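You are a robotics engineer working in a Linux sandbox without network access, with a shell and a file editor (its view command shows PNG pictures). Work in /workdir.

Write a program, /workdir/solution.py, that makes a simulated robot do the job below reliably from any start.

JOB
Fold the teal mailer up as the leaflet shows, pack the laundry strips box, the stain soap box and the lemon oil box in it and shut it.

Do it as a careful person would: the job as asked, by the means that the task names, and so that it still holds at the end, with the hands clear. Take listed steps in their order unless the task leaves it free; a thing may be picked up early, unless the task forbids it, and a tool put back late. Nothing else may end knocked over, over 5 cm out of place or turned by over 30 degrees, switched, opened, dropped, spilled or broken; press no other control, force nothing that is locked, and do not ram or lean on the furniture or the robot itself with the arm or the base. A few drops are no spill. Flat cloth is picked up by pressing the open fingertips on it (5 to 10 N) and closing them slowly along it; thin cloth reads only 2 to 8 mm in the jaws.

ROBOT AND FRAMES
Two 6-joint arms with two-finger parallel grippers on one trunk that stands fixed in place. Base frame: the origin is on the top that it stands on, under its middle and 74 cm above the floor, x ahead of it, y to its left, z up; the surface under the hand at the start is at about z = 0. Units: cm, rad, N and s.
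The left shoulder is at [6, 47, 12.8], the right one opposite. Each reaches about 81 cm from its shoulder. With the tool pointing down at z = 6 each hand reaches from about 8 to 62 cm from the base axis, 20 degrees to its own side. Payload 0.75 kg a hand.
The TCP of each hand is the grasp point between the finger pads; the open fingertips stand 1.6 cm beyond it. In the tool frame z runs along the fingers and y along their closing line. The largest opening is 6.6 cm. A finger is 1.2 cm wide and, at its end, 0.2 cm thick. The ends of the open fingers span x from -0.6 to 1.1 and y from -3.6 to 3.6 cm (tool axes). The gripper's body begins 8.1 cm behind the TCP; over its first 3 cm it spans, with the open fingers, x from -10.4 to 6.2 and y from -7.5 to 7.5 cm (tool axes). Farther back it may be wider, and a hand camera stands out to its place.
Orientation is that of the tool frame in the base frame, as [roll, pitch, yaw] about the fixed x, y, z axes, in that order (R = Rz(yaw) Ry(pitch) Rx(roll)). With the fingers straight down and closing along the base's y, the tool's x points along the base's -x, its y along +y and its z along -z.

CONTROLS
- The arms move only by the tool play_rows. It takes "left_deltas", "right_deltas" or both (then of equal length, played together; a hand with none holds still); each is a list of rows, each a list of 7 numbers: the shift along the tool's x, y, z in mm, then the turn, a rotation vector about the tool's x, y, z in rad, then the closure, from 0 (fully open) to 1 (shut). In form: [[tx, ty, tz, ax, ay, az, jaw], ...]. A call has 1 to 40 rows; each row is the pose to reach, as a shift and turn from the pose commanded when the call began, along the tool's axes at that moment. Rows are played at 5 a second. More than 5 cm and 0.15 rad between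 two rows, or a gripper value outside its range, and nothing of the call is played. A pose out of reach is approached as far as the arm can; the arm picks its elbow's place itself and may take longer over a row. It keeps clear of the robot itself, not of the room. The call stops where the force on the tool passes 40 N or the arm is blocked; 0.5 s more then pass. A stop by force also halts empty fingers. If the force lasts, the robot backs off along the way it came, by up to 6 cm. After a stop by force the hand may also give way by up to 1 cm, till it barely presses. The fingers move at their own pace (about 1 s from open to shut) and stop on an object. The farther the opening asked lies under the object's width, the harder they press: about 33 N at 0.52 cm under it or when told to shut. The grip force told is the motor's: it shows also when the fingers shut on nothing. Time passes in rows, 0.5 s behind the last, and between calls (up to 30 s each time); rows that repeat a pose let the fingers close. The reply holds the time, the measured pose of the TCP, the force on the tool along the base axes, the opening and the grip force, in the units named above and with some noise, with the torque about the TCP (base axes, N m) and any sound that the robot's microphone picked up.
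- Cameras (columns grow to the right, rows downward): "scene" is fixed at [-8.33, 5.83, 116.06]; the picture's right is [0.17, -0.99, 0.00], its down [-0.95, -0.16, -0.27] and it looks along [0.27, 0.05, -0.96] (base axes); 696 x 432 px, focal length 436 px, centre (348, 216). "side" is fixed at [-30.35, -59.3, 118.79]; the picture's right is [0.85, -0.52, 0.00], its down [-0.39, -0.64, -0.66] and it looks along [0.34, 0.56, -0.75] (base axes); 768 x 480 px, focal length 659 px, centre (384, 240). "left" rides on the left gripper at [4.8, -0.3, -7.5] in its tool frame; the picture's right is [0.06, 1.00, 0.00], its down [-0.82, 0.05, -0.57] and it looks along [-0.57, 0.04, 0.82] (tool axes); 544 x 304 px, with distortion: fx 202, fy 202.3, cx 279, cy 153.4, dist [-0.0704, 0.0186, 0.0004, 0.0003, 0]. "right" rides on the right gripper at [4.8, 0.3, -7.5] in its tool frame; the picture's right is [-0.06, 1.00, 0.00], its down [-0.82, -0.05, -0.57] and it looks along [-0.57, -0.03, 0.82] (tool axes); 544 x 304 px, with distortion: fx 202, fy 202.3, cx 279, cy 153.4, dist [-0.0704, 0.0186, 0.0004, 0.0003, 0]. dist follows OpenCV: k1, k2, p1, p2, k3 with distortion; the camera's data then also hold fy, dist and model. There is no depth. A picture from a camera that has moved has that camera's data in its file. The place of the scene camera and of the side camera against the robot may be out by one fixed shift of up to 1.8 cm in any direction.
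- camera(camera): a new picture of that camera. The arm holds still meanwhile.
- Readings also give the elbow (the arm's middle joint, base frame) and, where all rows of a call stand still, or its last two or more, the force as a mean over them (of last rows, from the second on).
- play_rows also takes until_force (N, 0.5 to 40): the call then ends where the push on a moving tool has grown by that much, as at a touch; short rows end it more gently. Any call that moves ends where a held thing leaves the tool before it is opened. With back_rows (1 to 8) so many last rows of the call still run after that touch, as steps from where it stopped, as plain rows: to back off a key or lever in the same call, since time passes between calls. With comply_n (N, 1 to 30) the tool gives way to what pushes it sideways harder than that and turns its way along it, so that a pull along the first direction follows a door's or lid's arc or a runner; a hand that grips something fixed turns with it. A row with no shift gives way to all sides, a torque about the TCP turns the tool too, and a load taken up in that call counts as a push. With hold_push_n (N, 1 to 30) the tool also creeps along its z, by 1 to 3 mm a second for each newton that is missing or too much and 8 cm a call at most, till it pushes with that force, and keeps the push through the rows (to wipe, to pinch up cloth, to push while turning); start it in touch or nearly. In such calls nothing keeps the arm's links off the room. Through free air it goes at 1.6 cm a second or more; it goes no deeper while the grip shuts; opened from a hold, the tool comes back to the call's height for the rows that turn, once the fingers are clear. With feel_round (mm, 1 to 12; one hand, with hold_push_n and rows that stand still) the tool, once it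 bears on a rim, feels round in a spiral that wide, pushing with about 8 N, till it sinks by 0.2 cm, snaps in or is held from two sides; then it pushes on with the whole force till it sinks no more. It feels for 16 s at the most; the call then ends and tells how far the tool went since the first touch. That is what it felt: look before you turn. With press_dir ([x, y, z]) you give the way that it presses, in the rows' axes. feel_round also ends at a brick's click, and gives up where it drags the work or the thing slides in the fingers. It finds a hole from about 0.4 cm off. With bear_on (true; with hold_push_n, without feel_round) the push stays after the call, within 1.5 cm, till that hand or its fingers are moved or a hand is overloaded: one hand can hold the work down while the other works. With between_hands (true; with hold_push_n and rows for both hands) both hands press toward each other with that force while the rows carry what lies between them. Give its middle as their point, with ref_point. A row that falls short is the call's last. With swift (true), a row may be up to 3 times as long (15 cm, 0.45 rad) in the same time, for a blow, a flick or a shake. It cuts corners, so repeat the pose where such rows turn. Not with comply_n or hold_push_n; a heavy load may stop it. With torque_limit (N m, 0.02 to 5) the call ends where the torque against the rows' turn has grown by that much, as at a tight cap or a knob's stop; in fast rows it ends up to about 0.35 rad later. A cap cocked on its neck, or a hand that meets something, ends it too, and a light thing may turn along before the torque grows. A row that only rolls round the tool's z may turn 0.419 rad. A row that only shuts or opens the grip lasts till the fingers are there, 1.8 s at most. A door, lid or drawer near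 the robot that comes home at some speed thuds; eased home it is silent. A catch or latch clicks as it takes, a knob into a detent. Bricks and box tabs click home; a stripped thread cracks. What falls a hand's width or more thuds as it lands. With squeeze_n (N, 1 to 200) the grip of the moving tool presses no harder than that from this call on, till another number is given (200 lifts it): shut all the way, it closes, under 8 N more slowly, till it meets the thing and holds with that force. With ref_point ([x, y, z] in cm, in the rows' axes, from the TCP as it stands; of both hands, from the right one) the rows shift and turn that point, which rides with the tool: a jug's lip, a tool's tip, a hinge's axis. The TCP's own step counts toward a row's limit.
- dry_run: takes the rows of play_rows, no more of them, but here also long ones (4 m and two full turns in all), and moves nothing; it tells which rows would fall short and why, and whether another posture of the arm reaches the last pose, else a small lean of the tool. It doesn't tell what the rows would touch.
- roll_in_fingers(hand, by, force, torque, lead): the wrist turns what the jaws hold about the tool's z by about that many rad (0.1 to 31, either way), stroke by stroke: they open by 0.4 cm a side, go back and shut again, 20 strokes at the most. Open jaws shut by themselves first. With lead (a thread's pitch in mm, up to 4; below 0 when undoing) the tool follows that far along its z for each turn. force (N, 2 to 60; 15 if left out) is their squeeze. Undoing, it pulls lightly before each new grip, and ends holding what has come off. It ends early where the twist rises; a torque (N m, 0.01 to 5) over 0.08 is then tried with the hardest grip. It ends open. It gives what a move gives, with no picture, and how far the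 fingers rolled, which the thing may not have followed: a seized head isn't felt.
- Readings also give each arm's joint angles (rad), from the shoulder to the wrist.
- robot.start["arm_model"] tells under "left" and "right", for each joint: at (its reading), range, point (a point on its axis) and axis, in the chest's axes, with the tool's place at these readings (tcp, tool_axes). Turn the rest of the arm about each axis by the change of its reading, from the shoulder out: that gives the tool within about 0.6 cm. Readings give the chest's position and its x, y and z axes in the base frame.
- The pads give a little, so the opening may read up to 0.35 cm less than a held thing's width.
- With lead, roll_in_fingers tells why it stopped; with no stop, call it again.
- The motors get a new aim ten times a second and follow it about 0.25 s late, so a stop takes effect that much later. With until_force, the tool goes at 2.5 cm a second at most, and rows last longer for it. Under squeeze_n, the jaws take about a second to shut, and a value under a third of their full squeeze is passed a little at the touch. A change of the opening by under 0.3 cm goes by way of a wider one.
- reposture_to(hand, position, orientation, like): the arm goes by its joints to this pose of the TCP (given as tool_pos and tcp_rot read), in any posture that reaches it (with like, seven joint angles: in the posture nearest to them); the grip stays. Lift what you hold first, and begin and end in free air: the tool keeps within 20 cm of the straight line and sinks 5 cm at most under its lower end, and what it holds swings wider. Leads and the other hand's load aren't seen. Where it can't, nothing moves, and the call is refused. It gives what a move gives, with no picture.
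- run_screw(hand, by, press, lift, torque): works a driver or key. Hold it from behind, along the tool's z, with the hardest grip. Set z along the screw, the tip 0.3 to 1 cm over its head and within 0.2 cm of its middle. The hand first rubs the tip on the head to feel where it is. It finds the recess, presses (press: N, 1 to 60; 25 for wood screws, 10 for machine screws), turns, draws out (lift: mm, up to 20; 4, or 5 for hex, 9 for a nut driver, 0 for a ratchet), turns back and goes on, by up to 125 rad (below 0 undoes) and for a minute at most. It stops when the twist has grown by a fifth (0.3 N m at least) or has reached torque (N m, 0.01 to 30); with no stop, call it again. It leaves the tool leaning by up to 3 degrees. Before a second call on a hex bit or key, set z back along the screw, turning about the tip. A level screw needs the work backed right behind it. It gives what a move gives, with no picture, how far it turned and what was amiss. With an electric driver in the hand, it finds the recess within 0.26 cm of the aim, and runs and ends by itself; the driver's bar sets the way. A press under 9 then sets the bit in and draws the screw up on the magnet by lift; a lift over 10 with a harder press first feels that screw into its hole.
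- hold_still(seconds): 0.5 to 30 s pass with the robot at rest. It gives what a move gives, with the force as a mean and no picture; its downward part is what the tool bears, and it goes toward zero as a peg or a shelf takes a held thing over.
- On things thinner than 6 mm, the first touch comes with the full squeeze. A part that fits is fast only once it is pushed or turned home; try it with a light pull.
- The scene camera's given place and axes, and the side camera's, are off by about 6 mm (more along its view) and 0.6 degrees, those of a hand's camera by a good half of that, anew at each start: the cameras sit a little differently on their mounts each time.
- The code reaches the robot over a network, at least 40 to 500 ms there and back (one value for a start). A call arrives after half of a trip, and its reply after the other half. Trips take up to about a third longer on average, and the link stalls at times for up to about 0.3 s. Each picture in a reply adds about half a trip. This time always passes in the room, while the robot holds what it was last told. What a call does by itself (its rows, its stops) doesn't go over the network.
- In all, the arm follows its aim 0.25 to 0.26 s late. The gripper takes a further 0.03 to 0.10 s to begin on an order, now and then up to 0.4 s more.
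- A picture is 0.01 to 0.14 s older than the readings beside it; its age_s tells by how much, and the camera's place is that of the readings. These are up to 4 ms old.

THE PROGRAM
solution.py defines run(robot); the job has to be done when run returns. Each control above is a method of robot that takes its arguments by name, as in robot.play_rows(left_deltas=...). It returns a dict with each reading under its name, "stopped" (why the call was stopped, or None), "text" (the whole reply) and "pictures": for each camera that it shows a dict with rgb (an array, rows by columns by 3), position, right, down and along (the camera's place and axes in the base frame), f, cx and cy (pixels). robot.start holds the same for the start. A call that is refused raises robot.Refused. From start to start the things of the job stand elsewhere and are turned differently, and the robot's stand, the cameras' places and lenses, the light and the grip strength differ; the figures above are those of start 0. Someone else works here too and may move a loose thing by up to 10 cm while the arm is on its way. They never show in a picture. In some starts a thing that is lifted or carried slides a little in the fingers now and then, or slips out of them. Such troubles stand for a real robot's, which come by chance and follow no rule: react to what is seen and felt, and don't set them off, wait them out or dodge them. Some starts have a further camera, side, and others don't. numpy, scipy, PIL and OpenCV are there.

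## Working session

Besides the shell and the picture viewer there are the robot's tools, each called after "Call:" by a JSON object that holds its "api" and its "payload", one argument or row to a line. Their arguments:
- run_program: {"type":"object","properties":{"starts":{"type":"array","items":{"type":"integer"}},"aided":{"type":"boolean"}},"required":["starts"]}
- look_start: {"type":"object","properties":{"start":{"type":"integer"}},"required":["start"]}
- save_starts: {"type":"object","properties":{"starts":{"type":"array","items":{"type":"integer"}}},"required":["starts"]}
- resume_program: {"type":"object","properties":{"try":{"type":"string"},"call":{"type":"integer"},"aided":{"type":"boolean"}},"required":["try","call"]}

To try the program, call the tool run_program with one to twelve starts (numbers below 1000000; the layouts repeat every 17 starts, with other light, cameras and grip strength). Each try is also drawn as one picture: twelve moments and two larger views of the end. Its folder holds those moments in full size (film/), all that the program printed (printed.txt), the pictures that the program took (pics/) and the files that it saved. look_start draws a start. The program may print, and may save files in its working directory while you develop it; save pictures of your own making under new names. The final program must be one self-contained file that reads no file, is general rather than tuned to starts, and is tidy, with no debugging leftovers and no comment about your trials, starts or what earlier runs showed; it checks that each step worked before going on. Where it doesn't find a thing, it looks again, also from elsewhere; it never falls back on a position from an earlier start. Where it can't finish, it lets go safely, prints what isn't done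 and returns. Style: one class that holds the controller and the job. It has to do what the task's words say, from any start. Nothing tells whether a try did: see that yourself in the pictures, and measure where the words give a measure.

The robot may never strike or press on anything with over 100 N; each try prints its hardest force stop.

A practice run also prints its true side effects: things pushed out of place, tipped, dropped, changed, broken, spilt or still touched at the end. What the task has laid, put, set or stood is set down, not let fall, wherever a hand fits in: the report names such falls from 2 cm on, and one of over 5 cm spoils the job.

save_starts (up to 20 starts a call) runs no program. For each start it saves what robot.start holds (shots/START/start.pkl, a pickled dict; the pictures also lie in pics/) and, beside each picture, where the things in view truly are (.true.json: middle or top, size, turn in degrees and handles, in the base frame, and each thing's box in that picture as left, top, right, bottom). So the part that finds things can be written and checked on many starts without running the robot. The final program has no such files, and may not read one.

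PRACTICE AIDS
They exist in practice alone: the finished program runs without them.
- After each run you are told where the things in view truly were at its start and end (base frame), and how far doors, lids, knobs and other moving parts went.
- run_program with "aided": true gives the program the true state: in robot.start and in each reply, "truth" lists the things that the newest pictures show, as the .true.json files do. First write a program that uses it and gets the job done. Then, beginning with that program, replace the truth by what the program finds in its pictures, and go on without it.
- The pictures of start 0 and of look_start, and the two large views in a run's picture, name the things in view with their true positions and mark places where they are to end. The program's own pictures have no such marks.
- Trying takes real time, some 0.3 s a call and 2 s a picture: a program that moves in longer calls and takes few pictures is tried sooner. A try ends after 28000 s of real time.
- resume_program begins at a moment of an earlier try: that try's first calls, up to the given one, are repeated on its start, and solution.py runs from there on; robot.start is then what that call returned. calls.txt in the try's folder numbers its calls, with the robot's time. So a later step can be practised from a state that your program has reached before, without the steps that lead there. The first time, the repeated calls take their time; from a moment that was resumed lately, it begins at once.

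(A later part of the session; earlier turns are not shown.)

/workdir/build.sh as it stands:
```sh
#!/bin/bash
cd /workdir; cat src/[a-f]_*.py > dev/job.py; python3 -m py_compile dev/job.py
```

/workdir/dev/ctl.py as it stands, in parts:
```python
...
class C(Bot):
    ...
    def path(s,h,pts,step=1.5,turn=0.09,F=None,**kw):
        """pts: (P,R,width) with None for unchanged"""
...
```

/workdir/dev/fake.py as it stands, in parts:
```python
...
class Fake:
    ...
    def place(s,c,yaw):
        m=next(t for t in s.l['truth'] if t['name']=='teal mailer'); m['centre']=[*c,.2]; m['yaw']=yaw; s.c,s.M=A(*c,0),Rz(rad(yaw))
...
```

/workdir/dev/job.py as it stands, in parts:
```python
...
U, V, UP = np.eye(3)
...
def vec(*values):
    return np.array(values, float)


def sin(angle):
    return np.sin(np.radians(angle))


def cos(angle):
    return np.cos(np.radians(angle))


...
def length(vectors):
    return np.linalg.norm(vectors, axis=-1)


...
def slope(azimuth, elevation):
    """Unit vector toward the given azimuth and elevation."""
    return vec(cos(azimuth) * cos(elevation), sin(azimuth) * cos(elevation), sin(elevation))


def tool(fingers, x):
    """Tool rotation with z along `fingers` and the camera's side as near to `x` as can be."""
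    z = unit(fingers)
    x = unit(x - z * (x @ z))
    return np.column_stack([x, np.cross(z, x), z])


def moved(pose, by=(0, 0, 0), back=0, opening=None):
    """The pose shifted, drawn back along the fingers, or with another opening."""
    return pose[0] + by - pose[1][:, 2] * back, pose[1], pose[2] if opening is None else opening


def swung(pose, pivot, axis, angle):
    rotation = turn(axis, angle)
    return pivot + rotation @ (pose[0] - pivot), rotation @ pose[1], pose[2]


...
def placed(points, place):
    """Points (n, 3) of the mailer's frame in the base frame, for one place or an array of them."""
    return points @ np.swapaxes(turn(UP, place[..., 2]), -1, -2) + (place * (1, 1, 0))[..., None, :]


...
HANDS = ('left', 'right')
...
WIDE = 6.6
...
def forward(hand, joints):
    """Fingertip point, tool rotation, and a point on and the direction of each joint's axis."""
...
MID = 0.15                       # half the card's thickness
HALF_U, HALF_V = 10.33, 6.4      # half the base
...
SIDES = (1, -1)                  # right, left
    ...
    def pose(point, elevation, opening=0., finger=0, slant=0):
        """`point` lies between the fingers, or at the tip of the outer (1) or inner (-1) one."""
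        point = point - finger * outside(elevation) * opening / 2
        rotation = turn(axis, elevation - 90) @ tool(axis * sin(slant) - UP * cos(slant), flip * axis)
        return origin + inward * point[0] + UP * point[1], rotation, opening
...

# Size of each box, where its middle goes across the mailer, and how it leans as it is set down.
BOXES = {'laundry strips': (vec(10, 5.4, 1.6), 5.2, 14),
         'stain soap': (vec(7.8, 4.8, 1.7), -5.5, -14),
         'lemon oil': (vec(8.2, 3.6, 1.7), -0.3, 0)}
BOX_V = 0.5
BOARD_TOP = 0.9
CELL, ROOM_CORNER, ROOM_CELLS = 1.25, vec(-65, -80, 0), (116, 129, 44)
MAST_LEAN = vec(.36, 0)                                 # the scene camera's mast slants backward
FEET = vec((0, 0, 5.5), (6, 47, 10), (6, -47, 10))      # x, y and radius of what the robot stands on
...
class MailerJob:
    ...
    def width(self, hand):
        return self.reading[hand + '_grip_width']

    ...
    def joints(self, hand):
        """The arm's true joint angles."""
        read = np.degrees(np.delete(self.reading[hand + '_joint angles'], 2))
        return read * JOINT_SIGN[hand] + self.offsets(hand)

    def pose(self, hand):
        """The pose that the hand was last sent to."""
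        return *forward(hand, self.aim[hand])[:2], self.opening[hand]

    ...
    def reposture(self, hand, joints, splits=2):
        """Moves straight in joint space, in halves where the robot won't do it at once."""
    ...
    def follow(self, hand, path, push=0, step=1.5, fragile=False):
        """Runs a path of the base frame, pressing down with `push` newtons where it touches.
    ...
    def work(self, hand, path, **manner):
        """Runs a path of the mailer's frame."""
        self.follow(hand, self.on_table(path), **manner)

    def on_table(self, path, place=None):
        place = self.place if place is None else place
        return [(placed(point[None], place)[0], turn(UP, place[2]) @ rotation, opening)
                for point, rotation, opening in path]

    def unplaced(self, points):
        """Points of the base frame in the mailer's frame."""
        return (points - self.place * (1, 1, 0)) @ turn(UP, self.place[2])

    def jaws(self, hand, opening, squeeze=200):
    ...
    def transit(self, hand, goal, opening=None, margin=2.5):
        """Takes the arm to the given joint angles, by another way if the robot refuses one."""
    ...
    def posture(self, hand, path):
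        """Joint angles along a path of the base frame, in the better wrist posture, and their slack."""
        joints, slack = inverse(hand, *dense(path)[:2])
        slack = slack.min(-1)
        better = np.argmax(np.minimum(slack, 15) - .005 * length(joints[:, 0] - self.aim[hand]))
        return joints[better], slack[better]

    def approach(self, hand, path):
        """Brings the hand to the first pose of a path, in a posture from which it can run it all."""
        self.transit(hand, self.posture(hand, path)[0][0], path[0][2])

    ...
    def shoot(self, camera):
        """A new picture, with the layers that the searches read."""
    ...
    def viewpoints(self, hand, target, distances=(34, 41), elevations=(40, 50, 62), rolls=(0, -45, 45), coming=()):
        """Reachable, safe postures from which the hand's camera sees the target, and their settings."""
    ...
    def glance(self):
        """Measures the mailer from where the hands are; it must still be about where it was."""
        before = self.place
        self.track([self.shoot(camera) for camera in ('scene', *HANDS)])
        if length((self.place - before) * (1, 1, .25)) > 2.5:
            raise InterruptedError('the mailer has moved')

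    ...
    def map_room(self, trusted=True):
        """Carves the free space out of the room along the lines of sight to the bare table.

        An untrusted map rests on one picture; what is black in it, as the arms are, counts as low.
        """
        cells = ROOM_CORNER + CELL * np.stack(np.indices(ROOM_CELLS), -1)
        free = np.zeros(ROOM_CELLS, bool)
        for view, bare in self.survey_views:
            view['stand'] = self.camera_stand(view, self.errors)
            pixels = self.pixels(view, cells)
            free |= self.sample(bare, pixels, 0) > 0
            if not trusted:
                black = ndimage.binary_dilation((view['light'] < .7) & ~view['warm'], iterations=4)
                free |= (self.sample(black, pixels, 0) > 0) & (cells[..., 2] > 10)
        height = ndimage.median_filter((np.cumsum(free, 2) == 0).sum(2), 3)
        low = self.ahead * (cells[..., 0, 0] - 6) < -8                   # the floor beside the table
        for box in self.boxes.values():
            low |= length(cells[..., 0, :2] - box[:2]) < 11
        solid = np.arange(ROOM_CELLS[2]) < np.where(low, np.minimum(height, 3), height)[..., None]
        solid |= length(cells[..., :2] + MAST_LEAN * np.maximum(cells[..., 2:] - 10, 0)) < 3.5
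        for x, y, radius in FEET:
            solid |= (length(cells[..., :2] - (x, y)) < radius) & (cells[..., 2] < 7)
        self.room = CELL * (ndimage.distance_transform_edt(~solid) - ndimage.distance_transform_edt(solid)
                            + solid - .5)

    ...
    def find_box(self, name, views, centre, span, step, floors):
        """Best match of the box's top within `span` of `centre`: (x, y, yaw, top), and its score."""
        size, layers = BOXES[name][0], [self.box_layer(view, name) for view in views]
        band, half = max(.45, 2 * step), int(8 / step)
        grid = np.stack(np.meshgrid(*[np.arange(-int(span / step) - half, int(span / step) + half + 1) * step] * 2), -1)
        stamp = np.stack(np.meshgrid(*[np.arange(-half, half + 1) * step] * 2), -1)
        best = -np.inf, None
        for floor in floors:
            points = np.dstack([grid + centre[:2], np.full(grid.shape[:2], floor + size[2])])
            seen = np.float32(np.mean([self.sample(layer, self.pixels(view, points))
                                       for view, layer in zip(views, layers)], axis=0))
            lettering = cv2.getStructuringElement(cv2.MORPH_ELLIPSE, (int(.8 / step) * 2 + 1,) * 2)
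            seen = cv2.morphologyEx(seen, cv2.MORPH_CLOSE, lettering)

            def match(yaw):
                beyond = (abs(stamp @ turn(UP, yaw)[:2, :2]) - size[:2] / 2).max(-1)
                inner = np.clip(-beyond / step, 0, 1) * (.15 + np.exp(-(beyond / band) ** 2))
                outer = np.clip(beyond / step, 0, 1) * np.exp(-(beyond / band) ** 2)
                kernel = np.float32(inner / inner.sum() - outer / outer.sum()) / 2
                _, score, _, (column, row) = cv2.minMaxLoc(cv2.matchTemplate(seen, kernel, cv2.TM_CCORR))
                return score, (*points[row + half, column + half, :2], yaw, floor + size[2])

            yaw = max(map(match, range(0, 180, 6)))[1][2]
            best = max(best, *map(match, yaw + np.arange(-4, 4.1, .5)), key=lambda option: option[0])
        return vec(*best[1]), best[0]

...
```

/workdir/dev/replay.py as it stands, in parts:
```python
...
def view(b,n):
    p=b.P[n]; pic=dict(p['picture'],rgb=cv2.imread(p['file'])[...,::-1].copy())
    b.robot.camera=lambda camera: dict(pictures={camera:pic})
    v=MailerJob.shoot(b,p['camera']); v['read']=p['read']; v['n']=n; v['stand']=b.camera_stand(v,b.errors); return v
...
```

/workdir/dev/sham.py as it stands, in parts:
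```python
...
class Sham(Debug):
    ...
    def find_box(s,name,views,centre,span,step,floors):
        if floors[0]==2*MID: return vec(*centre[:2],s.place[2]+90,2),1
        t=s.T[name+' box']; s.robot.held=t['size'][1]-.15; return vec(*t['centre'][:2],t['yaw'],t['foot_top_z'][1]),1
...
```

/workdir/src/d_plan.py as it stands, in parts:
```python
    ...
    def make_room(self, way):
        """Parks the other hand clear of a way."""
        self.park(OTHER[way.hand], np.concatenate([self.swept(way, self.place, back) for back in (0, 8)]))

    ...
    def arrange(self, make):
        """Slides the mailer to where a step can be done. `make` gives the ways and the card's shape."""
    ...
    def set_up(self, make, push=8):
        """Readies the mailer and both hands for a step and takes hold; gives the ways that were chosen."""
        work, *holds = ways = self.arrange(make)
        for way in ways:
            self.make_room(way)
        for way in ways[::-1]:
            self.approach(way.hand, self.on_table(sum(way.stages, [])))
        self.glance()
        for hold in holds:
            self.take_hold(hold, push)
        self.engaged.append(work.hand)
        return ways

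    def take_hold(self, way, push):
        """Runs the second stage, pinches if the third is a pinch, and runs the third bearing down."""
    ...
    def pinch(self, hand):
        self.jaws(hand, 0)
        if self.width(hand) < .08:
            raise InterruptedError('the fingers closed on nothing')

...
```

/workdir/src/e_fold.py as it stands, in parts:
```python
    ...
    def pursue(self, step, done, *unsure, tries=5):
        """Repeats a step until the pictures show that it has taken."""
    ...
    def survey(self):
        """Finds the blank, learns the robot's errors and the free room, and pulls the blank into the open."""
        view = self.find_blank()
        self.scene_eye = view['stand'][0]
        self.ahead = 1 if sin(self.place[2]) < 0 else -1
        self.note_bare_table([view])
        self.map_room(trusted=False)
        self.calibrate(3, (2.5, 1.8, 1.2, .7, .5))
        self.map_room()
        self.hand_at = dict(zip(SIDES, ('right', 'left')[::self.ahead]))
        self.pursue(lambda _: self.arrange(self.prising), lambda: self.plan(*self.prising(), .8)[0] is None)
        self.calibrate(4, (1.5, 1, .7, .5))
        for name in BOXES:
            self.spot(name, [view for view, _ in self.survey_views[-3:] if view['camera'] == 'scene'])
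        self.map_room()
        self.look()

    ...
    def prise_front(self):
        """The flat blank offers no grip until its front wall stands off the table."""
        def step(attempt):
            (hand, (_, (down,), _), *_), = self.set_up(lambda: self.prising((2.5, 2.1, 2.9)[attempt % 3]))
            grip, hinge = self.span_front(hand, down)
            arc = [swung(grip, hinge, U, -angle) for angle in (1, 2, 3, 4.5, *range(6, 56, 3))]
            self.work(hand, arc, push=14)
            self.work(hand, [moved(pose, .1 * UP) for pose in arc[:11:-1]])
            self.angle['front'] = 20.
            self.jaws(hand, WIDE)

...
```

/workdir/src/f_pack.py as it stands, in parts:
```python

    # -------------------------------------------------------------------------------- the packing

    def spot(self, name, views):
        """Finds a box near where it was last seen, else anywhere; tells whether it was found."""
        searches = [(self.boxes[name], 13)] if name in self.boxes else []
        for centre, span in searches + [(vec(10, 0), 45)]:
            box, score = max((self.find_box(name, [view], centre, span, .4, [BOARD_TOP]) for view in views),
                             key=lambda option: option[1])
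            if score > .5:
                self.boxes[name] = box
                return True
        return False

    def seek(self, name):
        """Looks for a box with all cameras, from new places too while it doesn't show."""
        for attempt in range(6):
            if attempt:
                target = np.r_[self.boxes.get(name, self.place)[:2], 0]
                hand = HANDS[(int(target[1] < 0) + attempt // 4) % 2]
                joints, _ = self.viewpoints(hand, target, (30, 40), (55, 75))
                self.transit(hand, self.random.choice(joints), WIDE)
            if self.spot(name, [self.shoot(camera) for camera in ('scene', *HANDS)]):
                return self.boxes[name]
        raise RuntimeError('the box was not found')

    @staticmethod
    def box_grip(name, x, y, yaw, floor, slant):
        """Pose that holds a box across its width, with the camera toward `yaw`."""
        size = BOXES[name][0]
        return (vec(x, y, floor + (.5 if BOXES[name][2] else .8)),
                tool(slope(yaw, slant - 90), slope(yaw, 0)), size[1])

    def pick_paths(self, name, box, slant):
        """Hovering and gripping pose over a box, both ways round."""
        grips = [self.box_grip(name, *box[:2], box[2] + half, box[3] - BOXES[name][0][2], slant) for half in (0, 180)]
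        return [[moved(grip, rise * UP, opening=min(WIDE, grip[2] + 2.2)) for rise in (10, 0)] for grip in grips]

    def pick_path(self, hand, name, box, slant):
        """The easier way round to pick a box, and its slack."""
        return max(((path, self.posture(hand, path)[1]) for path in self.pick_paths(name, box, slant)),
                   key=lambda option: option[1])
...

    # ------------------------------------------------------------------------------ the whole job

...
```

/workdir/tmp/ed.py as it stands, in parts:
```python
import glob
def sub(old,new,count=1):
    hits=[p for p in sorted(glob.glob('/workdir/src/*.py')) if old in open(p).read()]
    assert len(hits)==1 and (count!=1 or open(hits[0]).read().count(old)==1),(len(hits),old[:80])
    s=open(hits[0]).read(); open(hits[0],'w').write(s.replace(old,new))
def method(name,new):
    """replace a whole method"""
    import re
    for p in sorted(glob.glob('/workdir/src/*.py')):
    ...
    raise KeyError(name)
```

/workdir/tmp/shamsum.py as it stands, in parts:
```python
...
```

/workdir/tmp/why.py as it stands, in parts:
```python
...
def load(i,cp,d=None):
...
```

```bash
cd /workdir; python - <<'E'
s=open('src/f_pack.py').read()
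tail=s[s.index("    # ------------------------------------------------------------------------------ the whole job"):]
head='''
    # -------------------------------------------------------------------------------- the packing

    def spot(self, name, views, anywhere):
        """Looks for a box near where it was last seen, or all over the table; tells whether it shows."""
        centre, span = (vec(6 + 24 * self.ahead, 0), 45) if anywhere else (self.boxes[name], 13)
        box, score = max((self.find_box(name, [view], centre, span, .4, [BOARD_TOP]) for view in views),
                         key=lambda option: option[1])
        if score > .5:
            self.boxes[name] = box
        return score > .5

    def seek(self, name):
        """Looks for a box with all cameras, from new places too while it doesn't show."""
        for attempt in range(8):
            if attempt:
                target = np.r_[self.boxes.get(name, next(iter(self.boxes.values()), self.place))[:2], 0]
                hand = HANDS[(int(target[1] < 0) + (attempt in (3, 6))) % 2]
                postures = self.random.choice(self.viewpoints(hand, target, (30, 40), (55, 75))[0], 6)
                self.transit(hand, postures[np.argmin(length(postures - self.aim[hand]))], WIDE)
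            views = [self.shoot(camera) for camera in ('scene', *HANDS)]
            if (name in self.boxes and self.spot(name, views, False)
                    or (attempt > 1 or name not in self.boxes) and self.spot(name, views, True)):
                return self.boxes[name]
        raise RuntimeError('the box was not found')

    @staticmethod
    def box_grip(name, x, y, yaw, floor, slant):
        """Pose that holds a box across its width, with the camera toward `yaw`."""
        return vec(x, y, floor + BOXES[name].grip), tool(slope(yaw, slant - 90), slope(yaw, 0)), 0.

    def pick_paths(self, name, slant):
        """Hovering and gripping pose over a box, both ways round."""
        (x, y, yaw, top), size = self.boxes[name], BOXES[name].size
        return [[moved(self.box_grip(name, x, y, yaw + half, top - size[2], slant), rise * UP,
                       opening=min(WIDE, size[1] + 2.2)) for rise in (10, 0)] for half in (0, 180)]

    def pick_path(self, hand, name, slant):
        """The easier way round to pick a box, and its slack."""
        return max(((path, self.posture(hand, path)[1]) for path in self.pick_paths(name, slant)),
                   key=lambda option: option[1])

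    def pick(self, hand, name, slant):
        """Comes down on a box, following it with the hand's camera, and grips it; gives the grip's pose."""
        self.approach(hand, self.pick_path(hand, name, slant)[0])
        self.engaged.append(hand)
        for looks in range(5):
            guess = self.boxes[name]
            box, score = self.find_box(name, [self.shoot(hand)], guess, 3, .12, (0, BOARD_TOP))
            if score < .5:
                raise InterruptedError('the box does not show under the hand')
            self.boxes[name] = box
            grip = min((path[1] for path in self.pick_paths(name, slant)),
                       key=lambda pose: abs(pose[1] - self.pose(hand)[1]).sum())
            if looks and length((box - guess)[:2]) < .5:
                break
            self.follow(hand, [moved(grip, 4 * UP)], step=2)
        self.follow(hand, [moved(grip, 2.5 * UP), grip], step=.8)
        if forward(hand, self.joints(hand))[0][2] > grip[0][2] + .55:
            raise InterruptedError('a finger came down on something')
        self.jaws(hand, 0, squeeze=20)
        if not self.holds(hand, name):
            raise InterruptedError('the box is not square in the fingers')
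        return moved(grip, opening=0.)

    def holds(self, hand, name):
        return self.opening[hand] < .1 and abs(self.width(hand) - BOXES[name].size[1] + .15) < .4

    def in_mailer(self, box):
        """A box's u, v and its turn from the mailer's v axis."""
        u, v, _ = self.unplaced(box[:3])
        return vec(u, v, (box[2] - self.place[2]) % 180 - 90)

    def vacancy(self, name):
        """Where across the mailer a box goes, and the height of what it is to lie on."""
        def gap(u):
            return min((abs(u - at) - BOXES[other].size[:2] @ abs(vec(sin(yaw), cos(yaw))) / 2
                        for other, (at, _, yaw) in self.packed.items()), default=np.inf) - box.size[1] / 2

        box = BOXES[name]
        u = box.u if box.lean else max(np.arange(-2, 2, .1), key=gap)
        return u, 2 * MID + (1.7 if gap(u) < .15 else 0)

    def berth(self, name, slant, v=BOX_V):
        """Path down into the mailer; the outer boxes lean so that the hand keeps off the side walls."""
        (u, floor), box = self.vacancy(name), BOXES[name]
        level = self.box_grip(name, u, v, 90, floor + .05, slant)
        down = swung(level, vec(u - np.sign(box.lean) * box.size[1] / 2, 0, floor), V, -box.lean)
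        return [[moved(level, (-u / 3, -2, 10.5))], [moved(down, (0, -.8, 8)), moved(down, 2.5 * UP)], [down]]

    def placing(self, name):
        """Ways to set a box down in the mailer with a grip that can also pick it."""
        card, ways = self.card(), []
        for side, slant in product(SIDES, (15, 28)):
            stages = [[moved(pose, opening=BOXES[name].size[1]) for pose in stage] for stage in self.berth(name, slant)]
            way = self.way(side, stages, cKDTree(card))
            ways.append(way._replace(margin=min(way.margin, self.pick_path(way.hand, name, slant)[1] / 12)))
        return ways, [], card

    def carry(self, hand, name, slant):
        """Takes the gripped box to the mailer, sees how it sits in the fingers by then, and sets it down."""
        box, (u, floor) = BOXES[name], self.vacancy(name)
        self.approach(hand, self.on_table(sum(self.berth(name, slant), [])))
        self.glance()
        tip = forward(hand, self.joints(hand))[0]
        held, score = self.find_box(name, [self.shoot(hand)], tip, 2, .12, tip[2] - box.grip - vec(0, .3, .6))
        slid = self.in_mailer(held)[1] - self.unplaced(tip)[1] if score > .5 else 0
        (over,), near, down = self.berth(name, slant, BOX_V - slid)
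        self.work(hand, near, fragile=True)
        self.work(hand, down, step=.5, fragile=True)
        self.jaws(hand, box.size[1] + (.8 if box.lean else .4))
        self.boxes[name] = np.r_[placed(vec(u, BOX_V, 0)[None], self.place)[0, :2], self.place[2] + 90, floor]
        self.work(hand, [moved(pose, opening=self.opening[hand]) for pose in near[::-1]] + [moved(over, opening=WIDE)])
        self.engaged.remove(hand)
        self.glance()
        lying, score = self.find_box(name, [self.shoot(hand)], self.boxes[name], 3, .12, [floor])
        if score > .4:
            self.packed[name] = self.in_mailer(lying)

    def put_back(self, hand, name, grip):
        """After a mishap: lowers the box to where it was picked, or notes where it left the fingers."""
        self.reposture(hand, self.joints(hand))
        point, rotation, _ = self.pose(hand)
        if self.holds(hand, name):
            self.follow(hand, [(np.maximum(point, (-np.inf, -np.inf, 11)), rotation, 0.)], fragile=True)
            self.approach(hand, [moved(grip, 10 * UP), grip])
            self.follow(hand, [grip], step=.8, fragile=True)
        else:
            self.boxes[name][:2] = point[:2]

    def pack(self, name):
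        room = self.room

        def step(_):
            box = self.seek(name)
            if (abs(self.in_mailer(box)[:2]) < (HALF_U, HALF_V)).all():
                self.packed[name] = self.in_mailer(box)
                return
            self.room = np.minimum(room, length(ROOM_POINTS - (*box[:2], 0)) - 6)
            way, = self.arrange(lambda: self.placing(name))
            self.room = room
            hand, slant = way.hand, 90 + np.degrees(np.arcsin(way.stages[0][0][1][2, 2]))
            self.make_room(way)
            grip = self.pick(hand, name, slant)
            try:
                self.follow(hand, [moved(grip, 10 * UP)], fragile=True)
                self.carry(hand, name, slant)
            except self.snags:
                self.put_back(hand, name, grip)
                raise

        self.pursue(step, lambda: name in self.packed, tries=7)
        self.room = room

'''
open('src/f_pack.py','w').write(head+tail)
E
cat > tmp/p.py <<'E'
from ed import *
sub("""# Size of each box, where its middle goes across the mailer, and how it leans as it is set down.
BOXES = {'laundry strips': (vec(10, 5.4, 1.6), 5.2, 14),
         'stain soap': (vec(7.8, 4.8, 1.7), -5.5, -14),
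         'lemon oil': (vec(8.2, 3.6, 1.7), -0.3, 0)}""",
"""# A box's size, how high it is gripped, where it goes across the mailer and how it leans as it is set down.
Box = namedtuple('Box', 'size grip u lean')
BOXES = {'laundry strips': Box(vec(10, 5.4, 1.6), .5, 5.2, 14),
         'stain soap': Box(vec(7.8, 4.8, 1.7), .5, -5.5, -14),
         'lemon oil': Box(vec(8.2, 3.6, 1.7), .8, 0, 0)}""")
sub("""MAST_LEAN = vec(""","""ROOM_POINTS = ROOM_CORNER + CELL * np.stack(np.indices(ROOM_CELLS), -1)
MAST_LEAN = vec(""")
sub("""        cells = ROOM_CORNER + CELL * np.stack(np.indices(ROOM_CELLS), -1)
        free = np.zeros(ROOM_CELLS, bool)""","""        cells, free = ROOM_POINTS, np.zeros(ROOM_CELLS, bool)""")
sub("""if view['camera'] == 'scene'])""","""if view['camera'] == 'scene'], True)""")
sub("""size, layers = BOXES[name][0], [""","""size, layers = BOXES[name].size, [""")
sub("""            lettering = cv2.getStructuringElement(cv2.MORPH_ELLIPSE, (int(.8 / step) * 2 + 1,) * 2)
            seen = cv2.morphologyEx(seen, cv2.MORPH_CLOSE, lettering)
""","""            seen[self.ahead * (points[..., 0] - 6) < -13] = -1               # the floor beside the table
            lettering = cv2.getStructuringElement(cv2.MORPH_ELLIPSE, (int(.8 / step) * 2 + 1,) * 2)
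            seen = cv2.morphologyEx(seen, cv2.MORPH_CLOSE, lettering)
""")
E
cd tmp && python p.py && cd .. && ./build.sh; python - <<'E'
import json
for i in range(17):
    T=json.load(open(f'/workdir/shots/{i}/pics/000_scene.true.json'))['things']
    import numpy as np
    sg=1 if T[0]['centre'][1]>0 else -1
    xs=[sg*(t['centre'][0]-6)-(abs(np.cos(np.radians(t['yaw'])))*t['size'][0]+abs(np.sin(np.radians(t['yaw'])))*t['size'][1])/2 for t in T if t['name'].endswith(' box')]
    print(i,round(min(xs),1),end='; ')
E
```

```text
0 0.5; 1 -5.3; 2 2.0; 3 9.6; 4 5.7; 5 5.0; 6 14.3; 7 -0.6; 8 -1.0; 9 -9.2; 10 0.1; 11 -7.6; 12 -8.4; 13 -7.5; 14 7.2; 15 -4.7; 16 4.4; 
```

View /workdir/shots/6/pics/000_scene.png

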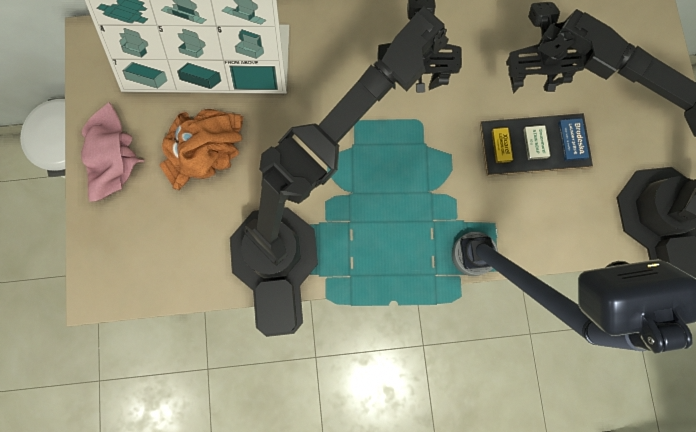

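```bash
cd /workdir; cat > tmp/p.py <<'E'
from ed import *
sub("""        def step(attempt):
            if self.angle['back'] > 12:
                raise RuntimeError('the back wall stands half way')
            (hand, (_, scoop, swing, fold), *_), hold = self.set_up(self.swinging, 12)
            self.work(hand, scoop)
            self.pinch(hand)
""","""        def step(_):
            ajar = self.angle['back'] > 8            # pressing the lid down would then tip the base up
            (hand, (_, scoop, swing, fold), *_), hold = self.set_up(self.swinging, 0 if ajar else 12)
            self.work(hand, scoop)
            self.pinch(hand)
            if ajar:
                self.take_hold(hold, 12)
""")
sub("""        for hold in holds:
            self.take_hold(hold, push)""","""        for hold in holds if push else ():
            self.take_hold(hold, push)""")
sub('''"""Readies the mailer and both hands for a step and takes hold; gives the ways that were chosen."""''',
'''"""Readies the mailer and both hands for a step and takes hold, if with a push; gives the chosen ways."""''')
s=open('/workdir/dev/sham.py').read()
s=s.replace("if floors[0]==2*MID: return","if span==2 or span==3 and len(floors)==1: return")
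open('/workdir/dev/sham.py','w').write(s)
E
cd tmp && python p.py && cd .. && ./build.sh; export OMP_NUM_THREADS=1 OPENBLAS_NUM_THREADS=1; time (echo 1 3 9 12 | xargs -P 2 -n 1 python dev/sham.py); python tmp/shamsum.py | grep -E '^(1|3|9|12) '; tail -32 tmp/sham9/log.txt | cut -c1-150; cat solution.py dev/cfg.json
```

```text
1  |0:T-7.4>-16,-25,87 |2:>-16,-13,90>-19,-7,90(0.3) |3:>-19,-10,90 |5:>-21,-7,105 |6:>-24,5,90 |8:>-24,-7,90 |9:>-19,5,60 |10:>-21,2,45 |11:>-21,5,60 |13:>-16,2,75(0.5) |14:>-16,-5,90 |15:>-16,1,90 |16:>-19,2,60 819 cpu 52
3  |0:>28,25,-78(0.6)(0.6) |1:(0.6) |2:>28,29,-92>23,22,-120(0.6) |3:>27,27,-118>42,15,-80>43,5,-75 |4:>46,-2,-105 |5:>46,-5,-90 |8:>43,0,-75 |9:>43,0,-90 |10:>43,0,-75 |13:>41,10,-90 |14:>41,10,-105 |15:>41,7,-75 |16:>41,7,-45 800 cpu 52
9  |0:>23,12,-84 |2:>23,18,-100 |3:>23,12,-90 |5:>23,8,-76 |6:>36,-5,-90 |8:>38,-5,-75 |9:>38,-5,-90 |13:>41,-10,-90 |14:>41,-7,-105 |15:>41,-7,-75 |16:>38,-5,-45 734 cpu 47
12  |0:T-1.4T-7.4T-2.4T-2.4>26,5,-71 |2:>21,10,-90 |4:(0.7) |5:>23,7,-75 |6:>33,-10,-75 |8:(0.6) |9:>36,-10,-90 |14:>36,-10,-105 |15:>28,-10,-90 |16:>28,-10,-120 678 cpu 39
449   heard click
465 == 10 pack the laundry strips box  cpu 39
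468   plan stay c1.0 right#0/4 m1.4 r1.4
494 == 11 pack the stain soap box  cpu 40
497   plan stay c1.0 right#0/4 m1.3 r1.3
523 == 12 pack the lemon oil box  cpu 40
526   plan stay c1.0 right#0/4 m1.6 r1.6
552 == 13 fold the tuck flap  cpu 41
552   plan [ 41. -10. -90.] c1.0 right#0/4 m1.1 r1.1 left#7/12 m1.5 r1.5
560    hold r [ 9.95 -1.3   4.2 ] [ 0.    0.42 -0.91] w 0.2 F [ 1. -1.  0.]
571    slid [ 38.5  -5.  -90. ] -> [ 41. -10. -90.]
571   plan stay c1.0 right#0/4 m1.1 r1.1 left#8/12 m2.0 r1.0
581    hold l [-9.95 -2.    4.2 ] [ 0.    0.17 -0.98] w 0.2 F [-0. -0.  0.]
600 == 14 fold the right wing  cpu 42
600   plan [  41.    -7.5 -105. ] c1.0 right#0/1 m1.3 r1.1 left#3/6 m1.6 r1.6
608    hold r [ 9.95 -1.3   4.2 ] [ 0.    0.42 -0.91] w 0.2 F [ 1. -1.  0.]
618    slid [ 41. -10. -90.] -> [  41.    -7.5 -105. ]
618   plan stay c1.0 right#0/1 m1.3 r1.1 left#1/6 m1.5 r1.5
630    hold l [-9.95  0.5   4.2 ] [ 0.    0.71 -0.71] w 0.2 F [-0. -0.  0.]
648 == 15 fold the left wing  cpu 44
648   plan [ 41.   -7.5 -75. ] c1.0 left#0/1 m1.3 r1.3 right#0/6 m1.1 r1.1
656    hold r [ 9.95 -1.3   4.2 ] [ 0.    0.42 -0.91] w 0.2 F [ 1. -1.  0.]
667    slid [  41.    -7.5 -105. ] -> [ 41.   -7.5 -75. ]
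667   plan stay c1.0 left#0/1 m1.3 r1.3 right#0/6 m1.1 r1.1
680    hold r [ 9.95 -1.3   4.2 ] [ 0.    0.42 -0.91] w 0.2 F [ 1. -1.  0.]
697 == 16 shut the lid  cpu 45
697   plan [ 38.5  -5.  -45. ] c1.0 left#6/8 m4.1 r1.3
705    hold r [ 9.95 -1.3   4.2 ] [ 0.    0.42 -0.91] w 0.2 F [ 1. -1.  0.]
717    slid [ 41.   -7.5 -75. ] -> [ 38.5  -5.  -45. ]
717   plan stay c1.0 left#6/8 m4.1 r1.3
734 The mailer is folded, packed and shut.
734 cpu 47
import sys
sys.path.insert(0,'/workdir/dev')
def run(robot):
    import debug
    debug.main(robot)
{}
real	1m41.679s
user	2m59.217s
sys	0m12.588s
```

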